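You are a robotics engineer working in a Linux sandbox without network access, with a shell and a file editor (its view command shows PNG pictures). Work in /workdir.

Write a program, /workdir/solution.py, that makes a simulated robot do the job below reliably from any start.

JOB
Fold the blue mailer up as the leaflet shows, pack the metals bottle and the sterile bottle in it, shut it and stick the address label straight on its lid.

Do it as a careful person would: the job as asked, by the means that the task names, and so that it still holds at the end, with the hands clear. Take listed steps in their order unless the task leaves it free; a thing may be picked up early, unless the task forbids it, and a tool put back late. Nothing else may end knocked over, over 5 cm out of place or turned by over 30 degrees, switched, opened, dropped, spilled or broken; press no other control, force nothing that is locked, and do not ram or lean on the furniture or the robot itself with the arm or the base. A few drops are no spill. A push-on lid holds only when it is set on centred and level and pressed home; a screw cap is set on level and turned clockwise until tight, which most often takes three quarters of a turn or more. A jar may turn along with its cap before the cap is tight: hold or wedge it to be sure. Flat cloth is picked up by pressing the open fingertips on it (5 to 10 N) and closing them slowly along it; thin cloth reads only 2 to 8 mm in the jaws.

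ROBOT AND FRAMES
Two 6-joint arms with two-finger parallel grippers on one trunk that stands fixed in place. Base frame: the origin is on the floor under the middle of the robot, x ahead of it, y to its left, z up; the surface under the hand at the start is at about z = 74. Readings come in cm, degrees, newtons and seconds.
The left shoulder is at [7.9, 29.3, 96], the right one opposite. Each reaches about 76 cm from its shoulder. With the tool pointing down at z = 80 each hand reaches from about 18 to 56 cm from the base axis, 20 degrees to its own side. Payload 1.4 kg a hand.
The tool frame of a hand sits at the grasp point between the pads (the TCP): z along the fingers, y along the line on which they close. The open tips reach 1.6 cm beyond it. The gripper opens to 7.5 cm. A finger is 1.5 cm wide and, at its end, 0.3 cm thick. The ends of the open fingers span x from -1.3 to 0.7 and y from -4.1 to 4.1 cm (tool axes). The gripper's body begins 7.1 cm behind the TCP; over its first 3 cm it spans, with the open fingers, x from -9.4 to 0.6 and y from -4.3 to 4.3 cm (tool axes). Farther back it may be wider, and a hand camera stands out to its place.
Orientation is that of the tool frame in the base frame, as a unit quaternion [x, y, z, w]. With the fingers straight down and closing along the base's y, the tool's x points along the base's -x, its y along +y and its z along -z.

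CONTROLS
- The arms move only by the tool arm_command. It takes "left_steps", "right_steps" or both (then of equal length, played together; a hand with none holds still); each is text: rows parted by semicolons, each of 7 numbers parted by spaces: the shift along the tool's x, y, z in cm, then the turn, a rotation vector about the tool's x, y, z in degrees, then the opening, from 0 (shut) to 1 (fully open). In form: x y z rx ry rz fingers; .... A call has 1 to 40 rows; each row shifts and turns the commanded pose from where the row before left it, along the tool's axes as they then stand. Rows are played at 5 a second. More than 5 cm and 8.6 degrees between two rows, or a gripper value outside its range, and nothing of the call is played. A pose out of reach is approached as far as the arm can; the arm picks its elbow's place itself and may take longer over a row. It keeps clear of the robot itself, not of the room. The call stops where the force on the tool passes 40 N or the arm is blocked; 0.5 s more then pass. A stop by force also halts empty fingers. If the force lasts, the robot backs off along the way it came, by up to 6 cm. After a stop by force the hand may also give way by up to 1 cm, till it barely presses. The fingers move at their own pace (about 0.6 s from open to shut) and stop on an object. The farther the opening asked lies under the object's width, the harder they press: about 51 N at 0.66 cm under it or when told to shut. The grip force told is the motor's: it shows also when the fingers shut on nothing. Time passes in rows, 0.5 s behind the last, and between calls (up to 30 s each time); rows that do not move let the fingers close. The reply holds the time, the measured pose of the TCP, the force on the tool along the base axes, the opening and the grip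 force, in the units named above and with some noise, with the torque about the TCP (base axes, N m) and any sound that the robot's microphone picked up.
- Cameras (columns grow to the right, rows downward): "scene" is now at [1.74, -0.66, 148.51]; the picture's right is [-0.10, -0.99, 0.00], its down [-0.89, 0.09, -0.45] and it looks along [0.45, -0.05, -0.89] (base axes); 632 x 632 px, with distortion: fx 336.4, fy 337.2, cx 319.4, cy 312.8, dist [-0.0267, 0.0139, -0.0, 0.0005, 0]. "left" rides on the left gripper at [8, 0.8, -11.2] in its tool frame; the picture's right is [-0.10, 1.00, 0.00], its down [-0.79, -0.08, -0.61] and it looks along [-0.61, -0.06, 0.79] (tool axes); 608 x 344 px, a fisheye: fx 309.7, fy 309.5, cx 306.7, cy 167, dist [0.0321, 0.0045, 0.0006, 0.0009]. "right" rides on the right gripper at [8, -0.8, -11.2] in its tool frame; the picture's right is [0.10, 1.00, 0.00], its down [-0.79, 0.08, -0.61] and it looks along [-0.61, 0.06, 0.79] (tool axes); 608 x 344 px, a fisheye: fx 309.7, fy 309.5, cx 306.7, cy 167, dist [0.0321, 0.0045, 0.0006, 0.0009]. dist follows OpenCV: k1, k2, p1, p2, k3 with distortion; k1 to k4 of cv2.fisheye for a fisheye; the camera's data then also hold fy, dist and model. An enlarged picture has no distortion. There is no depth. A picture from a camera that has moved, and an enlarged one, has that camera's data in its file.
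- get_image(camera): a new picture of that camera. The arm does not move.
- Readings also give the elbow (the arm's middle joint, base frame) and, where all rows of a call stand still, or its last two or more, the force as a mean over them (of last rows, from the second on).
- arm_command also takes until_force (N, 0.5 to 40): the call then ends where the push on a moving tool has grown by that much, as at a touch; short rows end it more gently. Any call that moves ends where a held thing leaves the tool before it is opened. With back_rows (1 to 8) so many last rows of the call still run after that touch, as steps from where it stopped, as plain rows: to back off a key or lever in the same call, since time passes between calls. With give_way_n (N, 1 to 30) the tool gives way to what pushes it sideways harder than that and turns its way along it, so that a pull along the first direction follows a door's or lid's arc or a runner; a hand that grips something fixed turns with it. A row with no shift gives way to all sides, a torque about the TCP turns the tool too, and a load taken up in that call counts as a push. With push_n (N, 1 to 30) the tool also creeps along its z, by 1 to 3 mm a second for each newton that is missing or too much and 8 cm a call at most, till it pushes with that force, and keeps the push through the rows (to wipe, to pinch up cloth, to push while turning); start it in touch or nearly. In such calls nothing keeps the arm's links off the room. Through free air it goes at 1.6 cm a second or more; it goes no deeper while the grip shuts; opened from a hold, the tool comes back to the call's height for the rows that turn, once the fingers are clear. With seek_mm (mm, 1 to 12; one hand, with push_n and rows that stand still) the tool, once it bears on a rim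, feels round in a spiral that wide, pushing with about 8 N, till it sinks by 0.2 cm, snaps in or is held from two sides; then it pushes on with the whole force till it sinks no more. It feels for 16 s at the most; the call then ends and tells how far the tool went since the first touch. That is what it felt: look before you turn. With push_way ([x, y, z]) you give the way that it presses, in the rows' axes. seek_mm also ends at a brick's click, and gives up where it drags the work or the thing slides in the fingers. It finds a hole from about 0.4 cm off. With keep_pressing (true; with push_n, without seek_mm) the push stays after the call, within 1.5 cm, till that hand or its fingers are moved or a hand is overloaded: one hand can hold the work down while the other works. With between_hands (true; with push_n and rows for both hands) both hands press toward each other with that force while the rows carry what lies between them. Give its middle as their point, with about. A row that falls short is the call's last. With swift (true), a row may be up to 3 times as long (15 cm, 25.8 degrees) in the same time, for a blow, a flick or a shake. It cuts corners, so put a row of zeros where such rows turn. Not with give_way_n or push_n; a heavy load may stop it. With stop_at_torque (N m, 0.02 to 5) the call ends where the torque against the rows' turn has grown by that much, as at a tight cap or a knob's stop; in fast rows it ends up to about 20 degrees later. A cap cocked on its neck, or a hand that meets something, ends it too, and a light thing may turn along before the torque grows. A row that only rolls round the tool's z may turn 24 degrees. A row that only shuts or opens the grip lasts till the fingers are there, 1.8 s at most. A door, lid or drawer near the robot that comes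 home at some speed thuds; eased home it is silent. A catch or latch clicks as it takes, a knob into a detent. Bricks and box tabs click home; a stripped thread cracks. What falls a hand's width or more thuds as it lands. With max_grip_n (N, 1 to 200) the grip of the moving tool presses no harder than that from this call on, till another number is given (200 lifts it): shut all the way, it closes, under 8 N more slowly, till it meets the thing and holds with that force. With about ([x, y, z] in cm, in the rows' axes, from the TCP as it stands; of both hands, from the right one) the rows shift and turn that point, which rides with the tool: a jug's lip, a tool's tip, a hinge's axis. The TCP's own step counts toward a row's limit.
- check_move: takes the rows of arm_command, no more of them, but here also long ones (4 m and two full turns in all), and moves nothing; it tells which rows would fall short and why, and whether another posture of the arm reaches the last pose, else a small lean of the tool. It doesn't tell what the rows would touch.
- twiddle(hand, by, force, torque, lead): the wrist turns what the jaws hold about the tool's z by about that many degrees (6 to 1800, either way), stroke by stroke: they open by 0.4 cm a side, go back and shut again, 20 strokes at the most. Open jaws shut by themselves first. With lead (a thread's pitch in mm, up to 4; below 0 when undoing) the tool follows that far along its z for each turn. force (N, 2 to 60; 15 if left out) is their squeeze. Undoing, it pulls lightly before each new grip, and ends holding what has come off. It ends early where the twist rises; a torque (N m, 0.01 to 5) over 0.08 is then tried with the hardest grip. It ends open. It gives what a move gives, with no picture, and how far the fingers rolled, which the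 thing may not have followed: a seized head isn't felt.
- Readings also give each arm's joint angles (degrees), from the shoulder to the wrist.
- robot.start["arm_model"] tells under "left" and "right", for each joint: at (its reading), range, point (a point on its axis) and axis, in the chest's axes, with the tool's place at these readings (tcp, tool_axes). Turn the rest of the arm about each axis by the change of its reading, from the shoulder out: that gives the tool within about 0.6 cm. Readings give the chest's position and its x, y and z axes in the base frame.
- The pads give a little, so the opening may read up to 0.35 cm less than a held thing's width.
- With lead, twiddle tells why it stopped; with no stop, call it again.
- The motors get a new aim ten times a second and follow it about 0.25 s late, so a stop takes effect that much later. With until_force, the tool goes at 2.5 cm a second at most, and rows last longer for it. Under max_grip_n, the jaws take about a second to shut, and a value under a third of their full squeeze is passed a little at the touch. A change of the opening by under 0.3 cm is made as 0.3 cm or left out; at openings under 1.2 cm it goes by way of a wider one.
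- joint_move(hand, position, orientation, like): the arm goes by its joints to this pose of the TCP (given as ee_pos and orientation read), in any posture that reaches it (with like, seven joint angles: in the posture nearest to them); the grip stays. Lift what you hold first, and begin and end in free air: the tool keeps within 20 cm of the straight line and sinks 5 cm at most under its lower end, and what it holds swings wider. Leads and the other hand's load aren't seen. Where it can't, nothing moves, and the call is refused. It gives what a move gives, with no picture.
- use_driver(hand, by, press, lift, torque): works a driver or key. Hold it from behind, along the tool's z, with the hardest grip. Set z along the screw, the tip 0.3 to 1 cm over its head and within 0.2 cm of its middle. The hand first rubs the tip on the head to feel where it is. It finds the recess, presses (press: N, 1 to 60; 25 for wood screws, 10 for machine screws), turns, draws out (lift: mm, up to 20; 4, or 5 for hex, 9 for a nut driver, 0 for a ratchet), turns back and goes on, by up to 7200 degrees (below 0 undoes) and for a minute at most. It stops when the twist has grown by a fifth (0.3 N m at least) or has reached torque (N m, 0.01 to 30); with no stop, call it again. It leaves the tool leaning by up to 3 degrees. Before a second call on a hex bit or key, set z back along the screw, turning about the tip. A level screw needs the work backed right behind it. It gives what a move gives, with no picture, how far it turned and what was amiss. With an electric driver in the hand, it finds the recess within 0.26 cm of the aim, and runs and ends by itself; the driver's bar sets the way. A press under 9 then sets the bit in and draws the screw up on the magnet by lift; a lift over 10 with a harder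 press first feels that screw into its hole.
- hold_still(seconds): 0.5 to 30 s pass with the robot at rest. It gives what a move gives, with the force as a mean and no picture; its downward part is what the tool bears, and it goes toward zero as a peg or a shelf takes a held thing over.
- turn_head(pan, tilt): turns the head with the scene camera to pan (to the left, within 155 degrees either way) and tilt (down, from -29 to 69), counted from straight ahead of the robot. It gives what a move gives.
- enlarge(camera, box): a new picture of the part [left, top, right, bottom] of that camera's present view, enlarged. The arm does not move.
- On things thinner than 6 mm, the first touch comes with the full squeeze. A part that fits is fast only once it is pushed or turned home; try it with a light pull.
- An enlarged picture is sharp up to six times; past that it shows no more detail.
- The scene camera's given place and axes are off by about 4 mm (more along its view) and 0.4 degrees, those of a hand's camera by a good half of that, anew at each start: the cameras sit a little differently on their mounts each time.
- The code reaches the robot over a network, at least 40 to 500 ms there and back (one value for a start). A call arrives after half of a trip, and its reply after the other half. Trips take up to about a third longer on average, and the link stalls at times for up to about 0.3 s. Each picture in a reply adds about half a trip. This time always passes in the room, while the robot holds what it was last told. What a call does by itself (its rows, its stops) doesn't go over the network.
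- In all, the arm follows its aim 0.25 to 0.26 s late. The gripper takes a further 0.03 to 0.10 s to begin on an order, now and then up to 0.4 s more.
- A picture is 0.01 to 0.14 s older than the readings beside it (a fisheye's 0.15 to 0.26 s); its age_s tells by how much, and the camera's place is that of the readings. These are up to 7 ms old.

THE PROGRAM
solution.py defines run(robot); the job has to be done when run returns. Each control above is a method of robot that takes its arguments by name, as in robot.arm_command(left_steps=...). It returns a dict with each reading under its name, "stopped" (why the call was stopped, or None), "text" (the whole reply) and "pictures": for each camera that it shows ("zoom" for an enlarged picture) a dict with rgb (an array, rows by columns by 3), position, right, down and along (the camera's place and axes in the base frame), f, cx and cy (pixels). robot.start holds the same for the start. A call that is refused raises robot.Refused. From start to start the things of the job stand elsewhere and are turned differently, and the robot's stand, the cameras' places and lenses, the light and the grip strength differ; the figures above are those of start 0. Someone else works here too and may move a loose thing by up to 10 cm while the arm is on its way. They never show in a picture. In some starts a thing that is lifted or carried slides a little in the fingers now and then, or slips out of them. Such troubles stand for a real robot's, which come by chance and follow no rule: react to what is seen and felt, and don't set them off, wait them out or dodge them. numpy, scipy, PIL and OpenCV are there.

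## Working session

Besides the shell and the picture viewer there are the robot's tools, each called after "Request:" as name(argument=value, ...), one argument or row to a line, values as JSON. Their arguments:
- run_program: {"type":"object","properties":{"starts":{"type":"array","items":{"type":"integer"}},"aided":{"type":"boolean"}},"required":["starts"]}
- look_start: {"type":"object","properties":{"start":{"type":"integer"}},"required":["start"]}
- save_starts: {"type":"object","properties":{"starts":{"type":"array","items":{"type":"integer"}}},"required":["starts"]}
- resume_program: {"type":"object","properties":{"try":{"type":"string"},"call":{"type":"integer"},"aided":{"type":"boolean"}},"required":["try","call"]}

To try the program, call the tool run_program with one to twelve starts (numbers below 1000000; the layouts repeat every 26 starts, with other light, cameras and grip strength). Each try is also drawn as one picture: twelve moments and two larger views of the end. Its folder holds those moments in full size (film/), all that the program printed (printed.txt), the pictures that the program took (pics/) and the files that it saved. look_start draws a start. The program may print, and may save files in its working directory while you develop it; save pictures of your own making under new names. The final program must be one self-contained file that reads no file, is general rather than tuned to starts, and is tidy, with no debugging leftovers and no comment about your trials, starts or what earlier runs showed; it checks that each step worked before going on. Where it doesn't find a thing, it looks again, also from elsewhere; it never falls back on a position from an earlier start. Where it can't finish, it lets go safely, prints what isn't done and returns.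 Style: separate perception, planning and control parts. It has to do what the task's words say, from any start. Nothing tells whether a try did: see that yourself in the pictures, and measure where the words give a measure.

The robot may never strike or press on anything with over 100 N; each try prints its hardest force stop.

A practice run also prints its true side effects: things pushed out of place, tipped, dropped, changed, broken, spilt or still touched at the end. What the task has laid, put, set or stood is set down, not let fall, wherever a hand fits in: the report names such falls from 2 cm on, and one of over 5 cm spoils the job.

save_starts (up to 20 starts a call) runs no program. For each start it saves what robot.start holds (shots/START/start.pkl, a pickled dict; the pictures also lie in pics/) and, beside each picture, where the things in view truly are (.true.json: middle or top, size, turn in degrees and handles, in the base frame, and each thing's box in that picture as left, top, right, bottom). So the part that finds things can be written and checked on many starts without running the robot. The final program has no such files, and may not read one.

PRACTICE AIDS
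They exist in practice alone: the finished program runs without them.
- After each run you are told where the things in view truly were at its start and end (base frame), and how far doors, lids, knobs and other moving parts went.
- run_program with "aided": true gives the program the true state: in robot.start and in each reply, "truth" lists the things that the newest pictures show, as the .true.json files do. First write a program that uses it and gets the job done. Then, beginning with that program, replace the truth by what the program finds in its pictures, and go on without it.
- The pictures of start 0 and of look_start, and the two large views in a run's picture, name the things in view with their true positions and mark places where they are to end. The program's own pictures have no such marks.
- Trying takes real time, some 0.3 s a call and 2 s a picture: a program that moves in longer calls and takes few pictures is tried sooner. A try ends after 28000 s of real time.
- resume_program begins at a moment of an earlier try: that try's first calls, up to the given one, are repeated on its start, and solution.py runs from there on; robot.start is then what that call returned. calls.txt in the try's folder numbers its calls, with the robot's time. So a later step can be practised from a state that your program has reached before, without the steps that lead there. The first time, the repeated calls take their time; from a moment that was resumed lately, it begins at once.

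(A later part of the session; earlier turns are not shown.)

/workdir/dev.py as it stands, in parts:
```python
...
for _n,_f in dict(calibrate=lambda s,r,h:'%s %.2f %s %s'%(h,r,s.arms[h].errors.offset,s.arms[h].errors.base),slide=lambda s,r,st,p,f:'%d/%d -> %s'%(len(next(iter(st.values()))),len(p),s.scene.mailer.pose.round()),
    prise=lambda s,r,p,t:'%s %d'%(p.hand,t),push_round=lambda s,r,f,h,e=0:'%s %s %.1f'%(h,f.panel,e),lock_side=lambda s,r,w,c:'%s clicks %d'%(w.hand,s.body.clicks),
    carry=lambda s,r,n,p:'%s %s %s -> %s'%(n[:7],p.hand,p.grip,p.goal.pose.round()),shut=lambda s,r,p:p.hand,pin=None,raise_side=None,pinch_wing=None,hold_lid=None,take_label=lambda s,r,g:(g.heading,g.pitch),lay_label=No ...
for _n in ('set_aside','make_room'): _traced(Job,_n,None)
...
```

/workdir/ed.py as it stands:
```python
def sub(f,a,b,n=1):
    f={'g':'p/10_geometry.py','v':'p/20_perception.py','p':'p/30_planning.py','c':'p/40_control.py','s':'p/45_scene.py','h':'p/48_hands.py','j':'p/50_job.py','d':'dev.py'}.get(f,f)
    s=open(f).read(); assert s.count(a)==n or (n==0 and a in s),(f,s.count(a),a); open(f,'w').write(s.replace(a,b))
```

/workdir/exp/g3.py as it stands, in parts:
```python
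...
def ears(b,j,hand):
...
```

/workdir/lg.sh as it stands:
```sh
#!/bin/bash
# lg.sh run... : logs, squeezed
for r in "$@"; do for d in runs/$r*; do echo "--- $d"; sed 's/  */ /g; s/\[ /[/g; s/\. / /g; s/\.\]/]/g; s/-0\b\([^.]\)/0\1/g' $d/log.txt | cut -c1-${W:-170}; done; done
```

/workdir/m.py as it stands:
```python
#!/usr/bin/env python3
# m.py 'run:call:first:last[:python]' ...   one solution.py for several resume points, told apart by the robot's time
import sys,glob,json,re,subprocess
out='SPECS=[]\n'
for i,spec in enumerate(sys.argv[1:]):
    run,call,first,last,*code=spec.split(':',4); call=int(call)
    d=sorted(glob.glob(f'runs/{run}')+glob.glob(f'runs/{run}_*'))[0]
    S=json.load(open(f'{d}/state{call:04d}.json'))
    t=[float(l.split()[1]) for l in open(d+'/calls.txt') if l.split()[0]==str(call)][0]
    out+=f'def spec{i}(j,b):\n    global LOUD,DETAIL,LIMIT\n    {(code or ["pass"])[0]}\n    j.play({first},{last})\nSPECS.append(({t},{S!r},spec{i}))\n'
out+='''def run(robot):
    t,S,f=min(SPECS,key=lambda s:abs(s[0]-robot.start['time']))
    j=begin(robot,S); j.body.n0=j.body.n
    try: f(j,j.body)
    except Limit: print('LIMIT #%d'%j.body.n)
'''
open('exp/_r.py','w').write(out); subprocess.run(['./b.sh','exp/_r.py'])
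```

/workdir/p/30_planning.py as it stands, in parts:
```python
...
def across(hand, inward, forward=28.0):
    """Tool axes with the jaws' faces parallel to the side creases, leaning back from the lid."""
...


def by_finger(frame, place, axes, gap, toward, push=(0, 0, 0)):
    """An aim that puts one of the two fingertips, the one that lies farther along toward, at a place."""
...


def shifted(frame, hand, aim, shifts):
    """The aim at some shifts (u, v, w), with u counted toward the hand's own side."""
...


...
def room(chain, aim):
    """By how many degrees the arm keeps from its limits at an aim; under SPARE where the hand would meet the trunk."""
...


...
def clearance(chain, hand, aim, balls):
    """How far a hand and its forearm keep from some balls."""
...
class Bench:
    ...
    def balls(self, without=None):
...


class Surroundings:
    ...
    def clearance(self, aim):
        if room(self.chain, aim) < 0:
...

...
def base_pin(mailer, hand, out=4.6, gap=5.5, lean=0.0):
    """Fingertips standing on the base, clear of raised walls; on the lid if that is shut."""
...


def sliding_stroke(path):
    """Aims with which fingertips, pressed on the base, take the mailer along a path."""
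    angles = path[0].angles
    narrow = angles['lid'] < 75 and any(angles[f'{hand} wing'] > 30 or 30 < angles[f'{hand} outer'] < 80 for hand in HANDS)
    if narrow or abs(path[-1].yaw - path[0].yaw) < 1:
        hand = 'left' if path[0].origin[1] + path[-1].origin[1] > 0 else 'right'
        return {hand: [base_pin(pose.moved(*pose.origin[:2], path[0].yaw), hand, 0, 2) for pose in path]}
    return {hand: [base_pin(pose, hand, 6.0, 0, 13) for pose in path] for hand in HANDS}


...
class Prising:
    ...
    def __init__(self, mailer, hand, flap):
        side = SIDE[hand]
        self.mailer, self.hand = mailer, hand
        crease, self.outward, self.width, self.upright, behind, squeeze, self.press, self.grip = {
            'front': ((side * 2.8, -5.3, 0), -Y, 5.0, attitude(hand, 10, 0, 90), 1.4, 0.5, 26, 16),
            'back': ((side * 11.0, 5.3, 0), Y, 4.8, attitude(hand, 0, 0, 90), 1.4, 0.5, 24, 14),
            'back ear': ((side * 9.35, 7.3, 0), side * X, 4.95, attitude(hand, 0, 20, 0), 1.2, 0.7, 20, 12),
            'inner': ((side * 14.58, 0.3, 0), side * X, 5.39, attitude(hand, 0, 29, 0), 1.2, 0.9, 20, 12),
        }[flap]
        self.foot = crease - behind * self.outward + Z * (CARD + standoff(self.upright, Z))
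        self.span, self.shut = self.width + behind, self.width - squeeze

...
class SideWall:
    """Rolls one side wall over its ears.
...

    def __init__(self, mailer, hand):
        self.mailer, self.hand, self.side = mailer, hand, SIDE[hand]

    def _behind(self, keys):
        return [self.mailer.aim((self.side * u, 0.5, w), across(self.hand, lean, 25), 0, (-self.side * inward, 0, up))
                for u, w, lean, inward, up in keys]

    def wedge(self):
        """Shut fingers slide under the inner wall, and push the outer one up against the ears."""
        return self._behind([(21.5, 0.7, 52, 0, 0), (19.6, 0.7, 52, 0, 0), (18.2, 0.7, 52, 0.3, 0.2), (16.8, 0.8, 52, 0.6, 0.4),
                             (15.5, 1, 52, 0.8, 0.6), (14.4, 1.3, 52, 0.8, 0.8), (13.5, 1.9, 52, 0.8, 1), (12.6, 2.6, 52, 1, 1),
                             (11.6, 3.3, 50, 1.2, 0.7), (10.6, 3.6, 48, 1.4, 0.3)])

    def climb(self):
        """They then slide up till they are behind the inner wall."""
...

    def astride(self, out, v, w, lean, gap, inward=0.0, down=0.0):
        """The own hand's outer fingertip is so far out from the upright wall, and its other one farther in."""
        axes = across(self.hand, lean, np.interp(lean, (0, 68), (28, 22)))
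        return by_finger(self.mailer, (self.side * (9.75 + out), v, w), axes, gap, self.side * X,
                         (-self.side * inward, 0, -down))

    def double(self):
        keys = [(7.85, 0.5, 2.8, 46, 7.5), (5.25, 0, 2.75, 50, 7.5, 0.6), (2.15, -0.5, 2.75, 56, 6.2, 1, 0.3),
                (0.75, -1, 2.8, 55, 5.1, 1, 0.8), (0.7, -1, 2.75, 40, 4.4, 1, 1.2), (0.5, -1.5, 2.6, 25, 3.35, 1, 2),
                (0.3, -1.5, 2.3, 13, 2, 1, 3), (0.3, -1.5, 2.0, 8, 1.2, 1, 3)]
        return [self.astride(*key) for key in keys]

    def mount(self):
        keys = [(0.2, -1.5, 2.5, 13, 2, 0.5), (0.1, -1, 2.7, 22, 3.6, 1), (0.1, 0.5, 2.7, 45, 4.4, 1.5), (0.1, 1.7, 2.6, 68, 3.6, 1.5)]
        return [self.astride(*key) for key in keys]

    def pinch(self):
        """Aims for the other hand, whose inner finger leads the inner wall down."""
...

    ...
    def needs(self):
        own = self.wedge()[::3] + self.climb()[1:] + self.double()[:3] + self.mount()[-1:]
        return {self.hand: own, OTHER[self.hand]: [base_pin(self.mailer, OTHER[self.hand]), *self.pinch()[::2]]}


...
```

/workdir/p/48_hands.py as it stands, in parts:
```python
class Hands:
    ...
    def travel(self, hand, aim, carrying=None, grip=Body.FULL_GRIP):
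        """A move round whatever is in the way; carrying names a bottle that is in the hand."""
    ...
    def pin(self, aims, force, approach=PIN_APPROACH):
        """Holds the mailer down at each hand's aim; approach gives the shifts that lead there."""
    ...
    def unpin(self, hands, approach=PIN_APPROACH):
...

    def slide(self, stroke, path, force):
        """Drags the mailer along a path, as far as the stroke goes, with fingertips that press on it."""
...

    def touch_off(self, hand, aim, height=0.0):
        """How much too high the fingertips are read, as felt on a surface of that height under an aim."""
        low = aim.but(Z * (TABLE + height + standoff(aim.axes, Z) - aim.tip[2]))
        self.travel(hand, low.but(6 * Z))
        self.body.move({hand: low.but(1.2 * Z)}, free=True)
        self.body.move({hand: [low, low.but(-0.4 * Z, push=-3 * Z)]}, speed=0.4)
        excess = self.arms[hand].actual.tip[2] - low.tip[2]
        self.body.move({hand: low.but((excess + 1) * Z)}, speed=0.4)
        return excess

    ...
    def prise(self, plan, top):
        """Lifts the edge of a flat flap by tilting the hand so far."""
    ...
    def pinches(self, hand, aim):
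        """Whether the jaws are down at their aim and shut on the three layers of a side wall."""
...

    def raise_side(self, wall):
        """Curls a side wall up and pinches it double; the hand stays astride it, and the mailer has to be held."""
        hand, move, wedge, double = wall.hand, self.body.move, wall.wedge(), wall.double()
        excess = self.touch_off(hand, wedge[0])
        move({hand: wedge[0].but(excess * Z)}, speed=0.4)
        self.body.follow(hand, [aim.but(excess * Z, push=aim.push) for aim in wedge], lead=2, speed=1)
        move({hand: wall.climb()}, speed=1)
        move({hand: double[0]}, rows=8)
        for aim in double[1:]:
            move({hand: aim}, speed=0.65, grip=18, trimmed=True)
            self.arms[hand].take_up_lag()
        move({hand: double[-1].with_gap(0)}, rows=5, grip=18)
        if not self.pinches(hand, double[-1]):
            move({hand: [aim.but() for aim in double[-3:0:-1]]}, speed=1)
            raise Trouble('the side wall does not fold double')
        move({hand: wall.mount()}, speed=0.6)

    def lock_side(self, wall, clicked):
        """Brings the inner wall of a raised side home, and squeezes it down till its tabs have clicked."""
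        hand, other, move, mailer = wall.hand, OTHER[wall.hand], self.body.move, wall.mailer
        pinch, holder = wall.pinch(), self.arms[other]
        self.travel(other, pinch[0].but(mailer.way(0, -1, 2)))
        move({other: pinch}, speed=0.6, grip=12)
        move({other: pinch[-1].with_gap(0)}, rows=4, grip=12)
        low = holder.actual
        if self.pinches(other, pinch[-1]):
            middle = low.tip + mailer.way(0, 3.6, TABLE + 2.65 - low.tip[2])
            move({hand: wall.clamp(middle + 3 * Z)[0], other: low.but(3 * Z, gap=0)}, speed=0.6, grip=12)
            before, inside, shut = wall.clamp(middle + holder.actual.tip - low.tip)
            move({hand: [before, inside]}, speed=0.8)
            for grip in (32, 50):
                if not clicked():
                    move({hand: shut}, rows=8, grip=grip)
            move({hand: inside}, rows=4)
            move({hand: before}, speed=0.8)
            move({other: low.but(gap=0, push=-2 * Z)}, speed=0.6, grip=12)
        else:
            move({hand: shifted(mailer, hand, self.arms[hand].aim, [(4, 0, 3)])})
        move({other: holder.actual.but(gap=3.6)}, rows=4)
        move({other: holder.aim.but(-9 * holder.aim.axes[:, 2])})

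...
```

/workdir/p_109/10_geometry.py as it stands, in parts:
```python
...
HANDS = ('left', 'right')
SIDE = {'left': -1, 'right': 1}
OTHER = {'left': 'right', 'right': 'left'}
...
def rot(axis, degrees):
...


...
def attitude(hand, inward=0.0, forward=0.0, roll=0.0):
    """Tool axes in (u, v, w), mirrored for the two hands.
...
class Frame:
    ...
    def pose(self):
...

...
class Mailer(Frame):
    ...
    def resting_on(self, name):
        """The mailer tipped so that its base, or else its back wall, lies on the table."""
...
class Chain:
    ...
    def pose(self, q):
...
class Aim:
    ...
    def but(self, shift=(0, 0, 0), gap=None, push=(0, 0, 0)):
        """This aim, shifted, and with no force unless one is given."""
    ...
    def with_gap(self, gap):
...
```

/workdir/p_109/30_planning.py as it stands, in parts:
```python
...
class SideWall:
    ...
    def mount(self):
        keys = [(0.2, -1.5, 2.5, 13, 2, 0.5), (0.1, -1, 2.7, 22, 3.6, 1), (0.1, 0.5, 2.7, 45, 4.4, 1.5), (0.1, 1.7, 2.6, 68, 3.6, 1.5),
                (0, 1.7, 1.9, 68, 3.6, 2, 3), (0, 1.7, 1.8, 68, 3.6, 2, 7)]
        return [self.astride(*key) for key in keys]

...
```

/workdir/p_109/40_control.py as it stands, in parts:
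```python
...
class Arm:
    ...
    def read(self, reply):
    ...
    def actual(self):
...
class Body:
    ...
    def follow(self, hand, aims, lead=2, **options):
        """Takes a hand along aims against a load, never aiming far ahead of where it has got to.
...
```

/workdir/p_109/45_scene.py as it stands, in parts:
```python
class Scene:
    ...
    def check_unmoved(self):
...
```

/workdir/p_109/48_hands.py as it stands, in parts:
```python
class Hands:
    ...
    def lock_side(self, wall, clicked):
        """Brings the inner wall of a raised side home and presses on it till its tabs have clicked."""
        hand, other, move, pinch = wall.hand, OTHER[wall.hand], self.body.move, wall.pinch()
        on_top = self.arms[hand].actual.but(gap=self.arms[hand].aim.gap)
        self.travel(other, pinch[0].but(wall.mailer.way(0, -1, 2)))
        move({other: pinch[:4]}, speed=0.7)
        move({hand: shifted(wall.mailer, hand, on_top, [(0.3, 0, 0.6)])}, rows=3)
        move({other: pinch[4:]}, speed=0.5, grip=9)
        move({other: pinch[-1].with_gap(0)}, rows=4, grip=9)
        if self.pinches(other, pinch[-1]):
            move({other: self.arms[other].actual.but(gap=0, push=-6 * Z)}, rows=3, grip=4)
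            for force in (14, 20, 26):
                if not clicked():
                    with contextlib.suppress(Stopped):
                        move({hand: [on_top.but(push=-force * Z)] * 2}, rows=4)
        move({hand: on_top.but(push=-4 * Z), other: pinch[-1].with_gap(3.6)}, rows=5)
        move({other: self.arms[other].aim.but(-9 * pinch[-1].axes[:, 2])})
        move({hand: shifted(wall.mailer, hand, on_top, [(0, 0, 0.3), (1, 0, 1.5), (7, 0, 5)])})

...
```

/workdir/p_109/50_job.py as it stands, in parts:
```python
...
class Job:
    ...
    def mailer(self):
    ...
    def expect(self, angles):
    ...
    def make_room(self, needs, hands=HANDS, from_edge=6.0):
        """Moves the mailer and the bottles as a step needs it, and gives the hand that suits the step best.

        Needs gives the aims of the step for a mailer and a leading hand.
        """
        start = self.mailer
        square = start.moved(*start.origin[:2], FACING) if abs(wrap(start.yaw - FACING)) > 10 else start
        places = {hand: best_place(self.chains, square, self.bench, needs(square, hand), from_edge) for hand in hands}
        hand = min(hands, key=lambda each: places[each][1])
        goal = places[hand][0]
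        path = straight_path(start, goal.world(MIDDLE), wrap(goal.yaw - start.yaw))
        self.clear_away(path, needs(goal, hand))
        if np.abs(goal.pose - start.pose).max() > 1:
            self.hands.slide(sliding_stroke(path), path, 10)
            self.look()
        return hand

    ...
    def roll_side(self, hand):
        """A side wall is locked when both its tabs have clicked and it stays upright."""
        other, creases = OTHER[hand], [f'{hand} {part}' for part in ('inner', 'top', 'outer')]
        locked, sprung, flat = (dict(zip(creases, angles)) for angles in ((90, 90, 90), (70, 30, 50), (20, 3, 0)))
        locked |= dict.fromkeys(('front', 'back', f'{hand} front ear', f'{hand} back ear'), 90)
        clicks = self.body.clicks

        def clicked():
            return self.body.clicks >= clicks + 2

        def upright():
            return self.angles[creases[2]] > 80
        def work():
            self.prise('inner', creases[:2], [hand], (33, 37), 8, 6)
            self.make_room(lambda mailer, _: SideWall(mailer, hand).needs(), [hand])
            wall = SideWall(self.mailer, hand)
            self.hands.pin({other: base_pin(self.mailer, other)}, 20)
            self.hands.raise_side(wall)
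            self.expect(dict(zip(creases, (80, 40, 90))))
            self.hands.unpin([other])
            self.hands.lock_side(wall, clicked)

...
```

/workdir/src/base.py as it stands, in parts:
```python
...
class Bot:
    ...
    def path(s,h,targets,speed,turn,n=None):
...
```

```bash
cd /workdir; cat > e2.py <<'EOF'
exec(open('ed.py').read())
sub('p','''def sliding_stroke(path):
    """Aims with which fingertips, pressed on the base, take the mailer along a path."""
    angles = path[0].angles
    narrow = angles['lid'] < 75 and any(angles[f'{hand} wing'] > 30 or 30 < angles[f'{hand} outer'] < 80 for hand in HANDS)
    if narrow or abs(path[-1].yaw - path[0].yaw) < 1:
''','''def on_front_wall(mailer, hand, gap=0.0, tilt=0.0):
    """Jaws astride the front wall; a tilt lifts the mailer's far end, about the crease on the hand's own side."""
    pivot, turn = SIDE[hand] * 9.58 * X, rot(Y, SIDE[hand] * tilt)
    return mailer.aim(pivot + turn @ ((SIDE[hand] * 4.5, -5.3, 2.7) - pivot), turn @ attitude(hand, 28, 0, 90), gap)


def towing_hand(chains, path, balls):
    """The hand that best takes the mailer along a path by its front wall."""
    def ease(hand):
        aims = [on_front_wall(pose, hand) for pose in path]
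        return min(min(room(chains[hand], aim), 6 * clearance(chains[hand], hand, aim, balls)) for aim in aims)
    return max(HANDS, key=ease)


def sliding_stroke(path):
    """Aims with which fingertips, pressed on the base or on the shut lid, take the mailer along a path."""
    if abs(path[-1].yaw - path[0].yaw) < 1:
''')
sub('p','''        """Shut fingers slide under the inner wall, and push the outer one up against the ears."""
        return self._behind([(21.5, 0.7, 52, 0, 0), (19.6, 0.7, 52, 0, 0), (18.2, 0.7, 52, 0.3, 0.2), (16.8, 0.8, 52, 0.6, 0.4),
                             (15.5, 1, 52, 0.8, 0.6), (14.4, 1.3, 52, 0.8, 0.8), (13.5, 1.9, 52, 0.8, 1), (12.6, 2.6, 52, 1, 1),
''','''        """Shut fingers go under the flap while the mailer is tilted, and push the outer wall up against the ears."""
        return self._behind([(23, 1.4, 52, 0, 0), (17.2, 1.3, 52, 0, 0), (16.4, 1.3, 52, 0.6, 0.4),
                             (15.4, 1.3, 52, 0.8, 0.6), (14.4, 1.5, 52, 0.8, 0.8), (13.5, 2, 52, 0.8, 1), (12.6, 2.6, 52, 1, 1),
''')
sub('p','''OTHER[self.hand]: [base_pin(self.mailer, OTHER[self.hand]), *self.pinch()[::2]]}''','''other: [on_front_wall(self.mailer, other, 0, tilt) for tilt in (0, self.TILT)] + self.pinch()[::2]}''')
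sub('p','''        own = self.wedge()[::3] + self.climb()''','''        other, own = OTHER[self.hand], self.wedge()[::3] + self.climb()''')
sub('p','''    def __init__(self, mailer, hand):
        self.mailer, self.hand, self.side''','''    TILT = 9

    def __init__(self, mailer, hand):
        self.mailer, self.hand, self.side''')
sub('p','''            'inner': ((side * 14.58, 0.3, 0), side * X, 5.39, attitude(hand, 0, 29, 0), 1.2, 0.9, 20, 12),
''','')
s=open('p/48_hands.py').read()
a=s.index("    def raise_side("); b=s.index("        move({hand: double[0]}, rows=8)\n")
s=s[:a]+'''    def curl_side(self, wall):
        """Gets under a flat side flap, which the hand on the front wall tilts up for that, and raises it."""
        hand, other, move, wedge = wall.hand, OTHER[wall.hand], self.body.move, wall.wedge()
        self.travel(hand, wedge[0].but(5 * Z))
        move({hand: wedge[0]}, free=True)
        move({other: on_front_wall(wall.mailer, other, 0, wall.TILT).but(0.3 * Z)}, turn=2)
        move({hand: wedge[1]}, speed=1.2)
        move({other: on_front_wall(wall.mailer, other).but(push=-10 * Z)}, turn=2)
        self.body.follow(hand, wedge[2:], lead=2, speed=1)
        move({hand: wall.climb()}, speed=1)

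    def raise_side(self, wall):
        """Raises a side wall and pinches it double; the hand stays astride it."""
        hand, other, move, double = wall.hand, OTHER[wall.hand], self.body.move, wall.double()
        self.take_front_wall(other)
        if wall.mailer.angles[hand + ' outer'] < 35:
            self.curl_side(wall)
        else:
            move({other: on_front_wall(wall.mailer, other).but(push=-10 * Z)})
            self.travel(hand, shifted(wall.mailer, hand, double[0], [(3, 0, 4)])[0])
'''+s[b:]
open('p/48_hands.py','w').write(s)
sub('h','''        move({hand: wall.mount()}, speed=0.6)
''','''        move({hand: wall.mount()}, speed=0.6)
        self.leave_front_wall(other)
''')
sub('h','''    def touch_off(self''','''    def take_front_wall(self, hand):
        aim = on_front_wall(self.scene.mailer, hand, 4.5)
        self.travel(hand, aim.but(6 * Z))
        self.scene.check_unmoved()
        self.body.move({hand: aim}, free=True)
        self.body.move({hand: aim.with_gap(0)}, rows=5)
        self.scene.mailer = self.scene.mailer.resting_on('base')

    def leave_front_wall(self, hand):
        here = self.arms[hand].actual
        self.body.move({hand: [here.but(gap=0), here.but(gap=4.5)]}, rows=4)
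        self.body.move({hand: here.but(7 * Z, gap=4.5)})

    def tow(self, hand, path):
        """Takes the mailer along a path by its front wall."""
        self.take_front_wall(hand)
        aims = [on_front_wall(pose, hand) for pose in path]
        self.body.move({hand: [aim.but(0.4 * Z) for aim in aims] + aims[-1:]}, speed=1, turn=3)
        self.scene.mailer = path[-1].resting_on('base')
        self.leave_front_wall(hand)

    def touch_off(self''')
sub('j','''            self.hands.slide(sliding_stroke(path), path, 10)
''','''            if self.angles['front'] > 65 and self.angles['lid'] < 75:
                self.hands.tow(towing_hand(self.chains, path, self.bench.balls()), path)
            else:
                self.hands.slide(sliding_stroke(path), path, 10)
''')
sub('j','''            self.prise('inner', creases[:2], [hand], (33, 37), 8, 6)
''','')
sub('j','''            self.hands.pin({other: base_pin(self.mailer, other)}, 20)
            self.hands.raise_side(wall)
            self.expect(dict(zip(creases, (80, 40, 90))))
            self.hands.unpin([other])
''','''            self.hands.raise_side(wall)
            self.expect(dict(zip(creases, (80, 40, 90))))
''')
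sub('j','''        other, creases = OTHER[hand], [f'{hand} {part}' for part in ('inner', 'top', 'outer')]''','''        creases = [f'{hand} {part}' for part in ('inner', 'top', 'outer')]''')
sub('j','(20, 3, 0)))','(0, 0, 0)))')
sub('d',"prise=lambda","tow=lambda s,r,h,p:'%s -> %s'%(h,p[-1].pose.round()),prise=lambda")
EOF
python3 e2.py; ./m.py "109_start7:635:5:5:DETAIL=('raise_side','lock_side','tow'); j.on=('right outer','right top','right inner','front'); j.roll_sides=lambda:j.roll_side('right'); LIMIT=75"
```

```text
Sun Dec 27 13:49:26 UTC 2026
```

Request:
resume_program(
  try="109_start7",
  call=635,
  aided=true,
)

```text
start 7: the program ran to its end; ended at 1635 s after 79 calls; force stops 0; side effects: none; picture: runs/111_start7/film.png
truly, at the start (base frame, cm): blue mailer middle [38.0, 18.2, 74.1], turned -117.0 degrees; metals bottle middle [38.1, 41.3, 75.7], turned 1.0 degrees; blue mailer inside top [38.4, 18.0, 74.2], turned -117.0 degrees; sterile bottle middle [58.5, 34.8, 75.7], turned -59.0 degrees; address label middle [61.0, -19.4, 81.5], turned -125.0 degrees; blue mailer right inner wall middle [30.0, 2.6, 74.1], turned to 0.0 degrees (shut 90.0, open 0.0); blue mailer left front ear middle [36.5, 32.0, 74.1], turned to -0.0 degrees (shut 90.0, open 0.0); blue mailer right wall top middle [31.2, 5.0, 74.1], turned to 0.0 degrees (shut 90.0, open 0.0); blue mailer right outer wall middle [32.5, 7.4, 74.1], turned to 0.0 degrees (shut 90.0, open 0.0); blue mailer left wall top middle [44.8, 31.4, 74.1], turned to 0.0 degrees (shut 90.0, open 0.0); blue mailer right front ear middle [25.9, 11.3, 74.1], turned to -0.0 degrees (shut 90.0, open 0.0); blue mailer left inner wall middle [46.0, 33.8, 74.1], turned to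 0.0 degrees (shut 90.0, open 0.0); blue mailer left outer wall middle [43.5, 28.9, 74.1], turned to 0.0 degrees (shut 90.0, open 0.0); blue mailer right back ear middle [39.5, 4.3, 74.1], turned to 0.0 degrees (shut 90.0, open 0.0); blue mailer front wall middle [31.1, 21.7, 74.1], turned to 0.0 degrees (shut 90.0, open 0.0); blue mailer left back ear middle [50.1, 25.0, 74.1], turned to 0.0 degrees (shut 90.0, open 0.0)
truly, at the end (base frame, cm): blue mailer middle [44.8, 21.4, 74.1], turned -92.0 degrees; metals bottle middle [33.4, 51.2, 75.7], turned -60.0 degrees; blue mailer inside top [45.2, 21.4, 74.2], turned -92.0 degrees; sterile bottle middle [45.3, 51.4, 75.7], turned -90.0 degrees; address label middle [61.0, -19.4, 81.5], turned -125.0 degrees; blue mailer right wall top middle [44.3, 7.1, 75.9], turned to 56.5 degrees (shut 90.0, open 0.0); blue mailer right inner wall middle [44.3, 8.0, 78.4], turned to 39.5 degrees (shut 90.0, open 0.0); blue mailer right outer wall middle [44.4, 9.5, 74.9], turned to 18.2 degrees (shut 90.0, open 0.0); blue mailer right front ear middle [41.5, 12.0, 76.4], turned to 85.2 degrees (shut 90.0, open 0.0); blue mailer right back ear middle [47.6, 11.6, 76.5], turned to 79.7 degrees (shut 90.0, open 0.0); blue mailer right lid wing middle [50.2, 10.7, 84.5], turned to -9.4 degrees (shut 90.0, open 0.0); blue mailer front wall middle [39.6, 21.6, 76.6], turned to 90.9 degrees (shut 90.0, open 0.0); blue mailer back wall middle [50.2, 21.2, 76.6], turned to 89.2 degrees (shut 90.0, open 0.0); blue mailer lid middle [50.3, 21.2, 84.3], turned to -0.3 degrees (shut 90.0, open 0.0); blue mailer tuck flap middle [50.5, 21.2, 91.7], turned to -0.0 degrees (shut 90.0, open 0.0); blue mailer left inner wall middle [45.2, 30.5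, 76.6], turned to 88.6 degrees (shut 90.0, open 0.0)
truly, parts that move: blue mailer right inner wall turns from 90 (shut) to 0 (open) degrees: 0 at the start, 0 to 74.3 on the way, 39.5 at the end; blue mailer left front ear turns from 90 (shut) to 0 (open) degrees: -0 at the start, -0 to -0 on the way, -0 at the end; blue mailer right wall top turns from 90 (shut) to 0 (open) degrees: 0 at the start, -1.4 to 100.9 on the way, 56.5 at the end; blue mailer right outer wall turns from 90 (shut) to 0 (open) degrees: 0 at the start, 0 to 90.5 on the way, 18.2 at the end; blue mailer left wall top turns from 90 (shut) to 0 (open) degrees: 0 at the start, 0 to 90.9 on the way, 90.5 at the end; blue mailer right front ear turns from 90 (shut) to 0 (open) degrees: -0 at the start, -0 to 90 on the way, 85.2 at the end; blue mailer left inner wall turns from 90 (shut) to 0 (open) degrees: 0 at the start, 0 to 88.6 on the way, 88.6 at the end; blue mailer left outer wall turns from 90 (shut) to 0 (open) degrees: 0 at the start, 0 to 89.5 on the way, 89.5 at the end
LIMIT #714
```

```bash
cd /workdir; W=170 ./lg.sh 111 | head -60
```

```text
--- runs/111_start7
== 5 rolling the side walls
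 640 L[-4.3 -5.4 8.7]4.5/0 F[0 -4 0] | [0.5 0.5] 0 front=92 RFE=80 RI=10?
 642 L[-4.5 -5.2 2.7]4.5/0 F[0 0 2] | [0.5 0.5] 0 front=92 RFE=80 RI=10?
 643 L[-4.4 -5.4 2.8]0.2/56 F[0 2 1] | [0.5 0.3] 1 front=91 RFE=80 RI=10?
 644 L[-4.5 -5.4 2.8]0.2/56 F[1 3 -1] R[22.9 0.4 6.5]0.0/44 F[-2 0 2] | [0.4 0.4] 1 front=91 RFE=80 RI=10
 645 L[-4.5 -5.4 2.8]0.2/56 F[-1 2 0] R[23.1 0.6 1.3]0.0/43 F[0 -2 3] | [0.4 0.4] 1 front=91 RFE=80 RI=10
 646 L[-4.9 -5.5 3.8]0.2/56 F[1 3 -1] R[23.1 0.6 1.3]0.0/43 F[0 -2 3] | [0.5 0.1] 0 front=91 RFE=80 RI=10
 647 L[-4.9 -5.5 3.8]0.2/56 F[0 3 0] R[17.3 0.7 1.3]0.0/43 F[2 -1 4] | [0.5 0.1] 0 front=91 RFE=80 RI=10
 648 L[-4.9 -5.3 3.1]0.2/56 F[-4 -3 13] R[17.3 0.7 1.2]0.0/43 F[3 -1 3] | [0 0.1] 0 front=91 RFE=80 RI=19 RO=7 RT=4
 649 L[-4.8 -5.3 3.1]0.2/56 F[-4 -4 15] R[14.9 0.7 1.4]0.0/43 F[4 -1 -3] | [0 0.1] 0 front=91 RFE=81 RI=32 RO=10 RT=13
 650 L[-4.9 -5.3 3.1]0.2/56 F[-5 -4 14] R[14.5 0.7 1.3]0.0/44 F[8 -1 -3] | [0 0.1] 1 front=90 RFE=81 RI=32 RO=14 RT=13
 651 L[-4.9 -5.2 3.1]0.2/56 F[-4 -3 14] R[11.9 0.8 2.8]0.0/43 F[2 0 -2] | [-0.1 0.2] 1 front=90 RFE=87 RI=15 RO=48 RT=2
 652 L[-4.9 -5.2 3.1]0.2/56 F[-3 -3 14] R[9.9 -0.1 4.3]0.0/43 F[3 0 -3] | [-0.1 0.2] 1 front=91 RFE=89 RI=14 RO=83
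 653 L[-4.9 -5.2 3.1]0.2/56 F[-4 -2 14] R[12.2 0.3 7.9]0.0/43 F[-1 -1 -2] | [-0.1 0.2] 1 front=91 RFE=89 RI=15 RO=65 RT=2
 654 L[-4.9 -5.2 3.1]0.2/56 F[-4 -3 13] R[14.9 0.6 5.5]7.5/0 F[-1 0 2] | [0 0.2] 1 front=91 RFE=89 RI=17 RO=63 RT=3
 655 L[-4.9 -5.2 3.1]0.2/56 F[-4 -2 12] R[12.5 0.2 5.8]7.5/0 F[3 -2 2] | [0 0.2] 1 front=91 RFE=89 RI=18 RO=77 RT=3
 656 L[-4.9 -5.2 3.1]0.2/56 F[-4 -3 13] R[10 -0.5 5.3]6.2/0 F[2 -2 4] | [0 0.2] 1 front=91 RFE=90 RI=18 RO=90 RT=4
 657 L[-4.8 -5.2 3.1]0.2/56 F[-3 -1 12] R[9.1 -0.8 5 ]5.2/0 F[3 -1 4] | [0 0.2] 1 front=91 RFE=90 RI=31 RO=90 RT=12
 658 L[-4.8 -5.1 3.1]0.2/56 F[-3 -3 13] R[8.5 -0.8 4.5]4.3/1 F[1 1 -2] | [0 0.2] 1 front=91 RFE=90 RI=36 RO=90 RT=43
 659 L[-4.8 -5.1 3.1]0.2/56 F[-3 -3 13] R[8.6 -1.4 3.5]3.5/1 F[3 -1 2] | [-0.1 0.3] 1 front=91 RFE=89 RI=35 RO=86 RT=88
 660 L[-4.8 -5.1 3.1]0.2/56 F[-3 -3 13] R[8.7 -1.8 2.4]2.0/1 F[2 -1 3] | [-0.1 0.3] 1 front=91 RFE=90 RI=61 RO=89 RT=101
 661 L[-4.8 -5.1 3.1]0.2/56 F[-2 -3 12] R[8.6 -1.9 2.3]1.4/13 F[1 -2 4] | [0 0.3] 1 front=91 RFE=90 RI=62 RO=89 RT=101
 662 L[-4.8 -5.1 3.1]0.2/56 F[-4 -2 13] R[8.6 -1.8 2.3]1.4/16 F[0 -1 6] | [0 0.3] 1 front=91 RFE=90 RI=62 RO=89 RT=100
 663 L[-4.8 -5.1 3.1]0.2/56 F[-1 -2 13] R[8.9 1.7 4.3]3.5/0 F[1 -2 3] | [0 0.3] 1 front=91 RFE=89 RI=34 RO=83 RT=58
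 664 L[-5 -5 3.4]4.5/0 F[0 -1 -2] R[8.8 1.7 4.5]3.5/0 F[1 -2 4] | [-1.9 0.4] 1 front=91 RFE=88 RI=34 RO=55 RT=58
 665 L[-4.7 -5.1 10.2]4.5/0 F[-1 1 -2] R[8.8 1.7 4.5]3.5/0 F[1 -1 3] | [-1.9 0.4] 1 front=91 RFE=88 RI=34 RO=55 RT=58
 666 L[8.4 -3.3 9.4]4.8/0 F[-4 -3 0] R[8.8 1.7 4.6]3.5/0 F[0 -1 4] | [-1.9 0.4] 1 front=91 RFE=88 RI=34 RO=54 RT=58
 667 L[10.3 -0.7 3.2]1.3/0 F[1 -1 2] R[9.4 2.3 4.1]3.4/0 F[1 0 1] | [-4 2.8] -3 front=91 RFE=87 RI=33 RO=27 RT=60
 668 L[9.5 -2.6 2.3]0.0/24 F[2 2 -2] R[9.3 2.1 4.2]3.5/0 F[2 0 3] | [-4.9 3.2] -5 front=91 RFE=87 RI=33 RO=27 RT=58
 669 L[9.5 -2.6 2.3]0.0/24 F[3 2 -2] R[13.1 1.7 6.9]3.5/0 F[-2 1 -3] | [-4.9 3.2] -5 front=91 RFE=87 RI=33 RO=27 RT=58
 670 L[9.5 -2.8 2.4]3.6/0 F[3 2 -2] R[13.1 1.6 6.9]3.5/0 F[-2 1 -4] | [-5.8 3.7] -7 front=91 RFE=87 RI=33 RO=27 RT=58
 671 L[8.3 -6.9 10.2]3.6/0 F[3 4 -1] R[13.1 1.7 6.9]3.5/0 F[-1 0 -4] | [-5.8 3.7] -7 front=91 RFE=87 RI=33 RO=28 RT=58
 lock_side#665-671 right clicks 0
 look#674 (43.4 16.3 -105)d[-0.5 0.6]-1 ov0.96 LFE=0(90) RO=28 RT=58(26) RI=33(64)
 675 R[4.3 -5.4 9.8]4.3/0 F[2 0 -2] | [0.5 0.6] 1 front=91 RFE=87 RI=33 RO=28 RT=58
 677 R[4.3 -5.4 2.6]4.3/0 F[-1 0 2] | [0.5 0.6] 1 front=91 RFE=87 RI=33 RO=28 RT=58
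 678 R[4.8 -5.4 2.4]0.2/56 F[-3 1 0] | [0.5 0.4] 1 front=91 RFE=87 RI=33 RO=28 RT=57
 679 R[5.9 -4.1 2.3]0.2/56 F[3 -2 4] | [0.5 0.5] 15 front=91 RFE=87 RI=33 RO=29 RT=57
 680 R[4.6 -5.3 2.1]4.5/0 F[1 -1 2] | [0.2 0.5] 0 front=91 RFE=87 RI=33 RO=30 RT=57
 681 R[4.8 -5.4 9 ]4.5/0 F[0 -1 -3] | [0.2 0.5] 0 front=91 RFE=87 RI=33 RO=30 RT=57
 tow#674-681 right -> [43 16 -90]
 look#684 (43.5 16.7 -90)d[-0.4 0.6]0 ov0.96 LFE=0(90) RFE=87(78) RT=57(26) RI=33(62)
 685 L[-4.4 -5.2 8.7]4.5/0 F[0 -5 0] | [0.6 0.4] 0 front=91 RFE=87 RI=33 RO=30? RT=57?
 687 L[-4.6 -5.4 2.7]4.5/0 F[-1 1 2] | [0.6 0.4] 0 front=91 RFE=87 RI=33? RO=30 RT=57?
 688 L[-4.5 -5.4 2.7]0.2/56 F[1 -4 1] | [0.7 0.1] -1 front=91 RFE=86 RI=33? RO=31 RT=57?
 689 L[-4.5 -5.4 2.7]0.2/56 F[1 -3 1] R[23 0.5 6 ]0.0/40 F[0 0 2] | [0.7 0.1] -1 front=91 RFE=86? RI=33 RO=33 RT=57
 690 L[-4.5 -5.4 2.7]0.2/56 F[-1 -4 0] R[22.9 0.5 1.4]0.0/40 F[0 -3 2] | [0.7 0.1] -1 front=91 RFE=86? RI=33 RO=34 RT=57
 691 L[-5 -5.4 3.7]0.2/57 F[1 -3 1] R[22.9 0.6 1.5]0.0/41 F[0 -3 2] | [0.6 0.1] 0 front=91 RFE=87 RI=33 RO=36 RT=57
 692 L[-5 -5.4 3.7]0.2/56 F[2 -4 0] R[17.3 0.7 1.3]0.0/41 F[2 -1 2] | [0.6 0.1] 0 front=91 RFE=87 RI=33 RO=36 RT=57
 693 L[-4.8 -5.3 3 ]0.2/56 F[-3 -1 17] R[17.3 0.8 1.4]0.0/41 F[1 -3 3] | [0.2 0 ] 0 front=91 RFE=87 RI=33 RO=37 RT=57
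 694 L[-4.8 -5.3 3 ]0.2/56 F[-4 1 16] R[14 0.8 2.1]0.0/40 F[2 -3 3] | [0.2 0 ] 0 front=91 RFE=87 RI=33 RO=37 RT=57
 695 L[-4.8 -5.3 3 ]0.2/57 F[-4 -1 15] R[11.6 0.5 3.1]0.0/40 F[1 1 -4] | [0.2 0 ] 0 front=91 RFE=88 RI=33 RO=59 RT=57
 696 L[-4.8 -5.3 3 ]0.2/56 F[-3 -1 15] R[10.8 0.4 3.4]0.0/40 F[1 0 -3] | [0.2 0 ] 0 front=91 RFE=89 RI=33 RO=72 RT=57
 697 L[-4.8 -5.3 3 ]0.2/56 F[-4 0 15] R[12.1 0.5 7.9]0.0/41 F[1 0 -4] | [0.2 0 ] 0 front=91 RFE=88 RI=33 RO=50 RT=57
 698 L[-4.8 -5.3 3 ]0.2/56 F[-3 -1 15] R[14.9 0.7 5.5]7.5/0 F[-1 -1 3] | [0.2 0 ] 0 front=91 RFE=88 RI=33 RO=50 RT=57
 699 L[-4.8 -5.3 3 ]0.2/56 F[-4 -1 17] R[12.3 0.2 6 ]7.5/0 F[3 -3 2] | [0.2 0 ] 0 front=91 RFE=88 RI=33 RO=50 RT=57
 700 L[-4.8 -5.3 3 ]0.2/56 F[-3 -1 15] R[10.2 -0.7 5.2]6.2/0 F[0 2 3] | [0.2 0 ] 0 front=91 RFE=88 RI=33 RO=50 RT=57
 701 L[-4.7 -5.3 3 ]0.2/56 F[-3 -1 16] R[9.3 -1.1 4.5]5.2/0 F[2 -3 2] | [0.2 0.1] 0 front=91 RFE=88 RI=34 RO=60 RT=61
 702 L[-4.7 -5.3 3 ]0.2/56 F[-3 0 15] R[8.8 -1.1 3.7]4.5/0 F[0 0 -2] | [0.2 0.1] 0 front=91 RFE=89 RI=39 RO=69 RT=73
```

```bash
cd /workdir; cat > e2.py <<'EOF'
exec(open('ed.py').read())
s=open('p/30_planning.py').read()
a=s.index("    def _behind(self, keys):"); b=s.index("    def astride(self")
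s=s[:a]+'''    def _leading(self, keys):
        """Each key holds the place (u, v, w) of the finger that leads the flap, the lean, the gap and the push."""
        return [by_finger(self.mailer, (self.side * u, v, w), across(self.hand, lean, np.interp(lean, (0, 68), (28, 22))), gap,
                          -self.side * X, (-self.side * inward, 0, up)) for u, v, w, lean, gap, inward, up in keys]

    def under(self):
        """Shut fingers go under the flat flap while the mailer is tilted."""
        return self._leading([(23, 0.5, 1.4, 56, 0, 0, 0), (17.2, 0.5, 1.4, 56, 0, 0, 0)])

    def roll(self):
        """The leading finger bears close to the top creases and draws away from them, so that the outer one bends first."""
        return self._leading([(16.6, 0.5, 2.6, 56, 0, 0.2, 0.5), (15.8, 0.5, 4.1, 54, 1.3, 0.4, 0.5), (14.3, 0.5, 5.5, 52, 3, 0.6, 0.5),
                              (12.7, 0.5, 6.4, 52, 4.5, 0.8, 0.3), (11, 0.3, 6.7, 52, 5, 1, 0), (9.7, 0, 6.7, 52, 5, 1.5, 0),
                              (8.6, -0.3, 6.7, 52, 5, 3, -1), (7.7, -0.6, 6.2, 50, 4.5, 2, -2), (7.1, -1, 5.1, 38, 4.3, 1, -3),
                              (7, -1, 3.7, 24, 3.6, 0, -3), (7.6, -1, 2.6, 13, 2.6, 0, -3), (8.6, -1, 2, 6, 1.5, 0, -3)])

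'''+s[b:]
a=s.index("    def double(self):"); b=s.index("    def mount(self")
s=s[:a]+s[b:]
open('p/30_planning.py','w').write(s)
sub('p','''(0.1, 1.7, 2.6, 68, 3.6, 1.5)]''','''(0.1, 1.7, 2.6, 68, 3.6, 1.5),
                (0, 1.7, 1.9, 68, 3.6, 1.5, 3), (0, 1.7, 1.8, 68, 3.6, 1.5, 7)]''')
sub('p','self.wedge()[::3] + self.climb()[1:] + self.double()[:3] + self.mount()[-1:]','self.under() + self.roll()[1::2]')
s=open('p/48_hands.py').read()
a=s.index("    def curl_side("); b=s.index("    def lock_side(")
s=s[:a]+'''    def raise_side(self, wall, clicked):
        """Rolls a side wall over and squeezes it home; the hand on the front wall tilts a flat flap up to let the other under it."""
        hand, other, move, mailer = wall.hand, OTHER[wall.hand], self.body.move, wall.mailer
        under, roll, holding = wall.under(), wall.roll(), on_front_wall(mailer, other).but(push=-10 * Z)
        self.take_front_wall(other)
        if mailer.angles[hand + ' outer'] < 30:
            self.travel(hand, under[0].but(5 * Z))
            move({hand: under[0]}, free=True)
            move({other: on_front_wall(mailer, other, 0, wall.TILT).but(0.3 * Z)}, turn=2)
            move({hand: under[1]}, speed=1.2)
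        else:
            self.travel(hand, shifted(mailer, hand, roll[1], [(3, 0, 2)])[0])
        move({hand: roll[0 if mailer.angles[hand + ' outer'] < 30 else 1], other: holding}, turn=2)
        self.body.follow(hand, roll[1:], lead=1, speed=0.65, grip=18)
        move({hand: roll[-1].with_gap(0)}, rows=8, trimmed=True)
        if not clicked() and self.pinches(hand, roll[-1]):
            move({hand: wall.mount()}, speed=0.6)
            self.leave_front_wall(other)
            self.lock_side(wall, clicked)
        else:
            loose = self.arms[hand].actual.but(gap=3.6)
            move({hand: loose}, rows=4)
            move({hand: loose.but(-8 * loose.axes[:, 2])})
            self.leave_front_wall(other)

'''+s[b:]
open('p/48_hands.py','w').write(s)
sub('h','''        move({other: pinch}, speed=0.6, grip=12)
''','''        move({other: pinch[:4]}, speed=0.7)
        move({hand: shifted(mailer, hand, self.arms[hand].actual, [(0.3, 0, 0.6)])}, rows=3)
        move({other: pinch[4:]}, speed=0.5, grip=12)
''')
sub('j','''            wall = SideWall(self.mailer, hand)
            self.hands.raise_side(wall)
            self.expect(dict(zip(creases, (80, 40, 90))))
            self.hands.lock_side(wall, clicked)
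''','''            self.hands.raise_side(SideWall(self.mailer, hand), clicked)
            self.expect(locked)
''')
sub('d',"lock_side=lambda","raise_side=lambda s,r,w,c:'%s clicks %d'%(w.hand,s.body.clicks),lock_side=lambda"); sub('d',"raise_side=None,","")
sub('d',"('raise_side',)","",0) if 0 else None
EOF
python3 e2.py; ./m.py "109_start7:635:5:5:DETAIL=('raise_side',); j.on=('right outer','right top','right inner'); j.roll_sides=lambda:j.roll_side('right'); LIMIT=50"
```

```text
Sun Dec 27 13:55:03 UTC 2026
```

Request:
resume_program(
  try="109_start7",
  call=635,
  aided=true,
)

```text
start 7: the program ran to its end; ended at 1547 s after 54 calls; force stops 0; side effects: kit mailer front is still touched; kit mailer right side is still touched; kit mailer right inner is still touched; picture: runs/112_start7/film.png
truly, at the start (base frame, cm): blue mailer middle [38.0, 18.2, 74.1], turned -117.0 degrees; metals bottle middle [38.1, 41.3, 75.7], turned 1.0 degrees; blue mailer inside top [38.4, 18.0, 74.2], turned -117.0 degrees; sterile bottle middle [58.5, 34.8, 75.7], turned -59.0 degrees; address label middle [61.0, -19.4, 81.5], turned -125.0 degrees; blue mailer right inner wall middle [30.0, 2.6, 74.1], turned to 0.0 degrees (shut 90.0, open 0.0); blue mailer left front ear middle [36.5, 32.0, 74.1], turned to -0.0 degrees (shut 90.0, open 0.0); blue mailer right wall top middle [31.2, 5.0, 74.1], turned to 0.0 degrees (shut 90.0, open 0.0); blue mailer right outer wall middle [32.5, 7.4, 74.1], turned to 0.0 degrees (shut 90.0, open 0.0); blue mailer left wall top middle [44.8, 31.4, 74.1], turned to 0.0 degrees (shut 90.0, open 0.0); blue mailer right front ear middle [25.9, 11.3, 74.1], turned to -0.0 degrees (shut 90.0, open 0.0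); blue mailer left inner wall middle [46.0, 33.8, 74.1], turned to 0.0 degrees (shut 90.0, open 0.0); blue mailer left outer wall middle [43.5, 28.9, 74.1], turned to 0.0 degrees (shut 90.0, open 0.0); blue mailer right back ear middle [39.5, 4.3, 74.1], turned to 0.0 degrees (shut 90.0, open 0.0); blue mailer front wall middle [31.1, 21.7, 74.1], turned to 0.0 degrees (shut 90.0, open 0.0); blue mailer left back ear middle [50.1, 25.0, 74.1], turned to 0.0 degrees (shut 90.0, open 0.0)
truly, at the end (base frame, cm): blue mailer middle [39.7, 10.6, 74.1], turned -95.0 degrees; metals bottle middle [33.4, 51.2, 75.7], turned -60.0 degrees; blue mailer inside top [40.1, 10.6, 74.2], turned -95.0 degrees; sterile bottle middle [45.3, 51.4, 75.7], turned -90.0 degrees; address label middle [61.0, -19.4, 81.5], turned -125.0 degrees; blue mailer right wall top middle [38.9, 0.6, 79.2], turned to 46.5 degrees (shut 90.0, open 0.0); blue mailer right inner wall middle [39.1, 3.1, 78.8], turned to 66.9 degrees (shut 90.0, open 0.0); blue mailer right front ear middle [36.0, 1.5, 76.4], turned to 89.1 degrees (shut 90.0, open 0.0); blue mailer right outer wall middle [38.9, 0.7, 76.6], turned to 82.3 degrees (shut 90.0, open 0.0); blue mailer front wall middle [34.5, 11.1, 76.6], turned to 90.0 degrees (shut 90.0, open 0.0); blue mailer right back ear middle [42.5, 2.4, 76.4], turned to 128.2 degrees (shut 90.0, open 0.0); blue mailer left inner wall middle [40.5, 19.7, 76.6], turned to 88.5 degrees (shut 90.0, open 0.0); blue mailer left wall top middle [40.5, 20.0, 79.1], turned to 90.7 degrees (shut 90.0, open 0.0); blue mailer left outer wall middle [40.5, 20.2, 76.6], turned to 89.5 degrees (shut 90.0, open 0.0); blue mailer right lid wing middle [44.2, -0.4, 84.5], turned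 to -9.5 degrees (shut 90.0, open 0.0); blue mailer back wall middle [44.9, 10.2, 76.6], turned to 91.6 degrees (shut 90.0, open 0.0)
truly, parts that move: blue mailer right inner wall turns from 90 (shut) to 0 (open) degrees: 0 at the start, 0 to 66.9 on the way, 66.9 at the end; blue mailer left front ear turns from 90 (shut) to 0 (open) degrees: -0 at the start, -0 to -0 on the way, -0 at the end; blue mailer right wall top turns from 90 (shut) to 0 (open) degrees: 0 at the start, -1.4 to 102.6 on the way, 46.5 at the end; blue mailer right outer wall turns from 90 (shut) to 0 (open) degrees: 0 at the start, 0 to 90.5 on the way, 82.3 at the end; blue mailer left wall top turns from 90 (shut) to 0 (open) degrees: 0 at the start, 0 to 90.9 on the way, 90.7 at the end; blue mailer right front ear turns from 90 (shut) to 0 (open) degrees: -0 at the start, -0 to 90 on the way, 89.1 at the end; blue mailer left inner wall turns from 90 (shut) to 0 (open) degrees: 0 at the start, 0 to 88.5 on the way, 88.5 at the end; blue mailer left outer wall turns from 90 (shut) to 0 (open) degrees: 0 at the start, 0 to 89.5 on the way, 89.5 at the end
LIMIT #689
```

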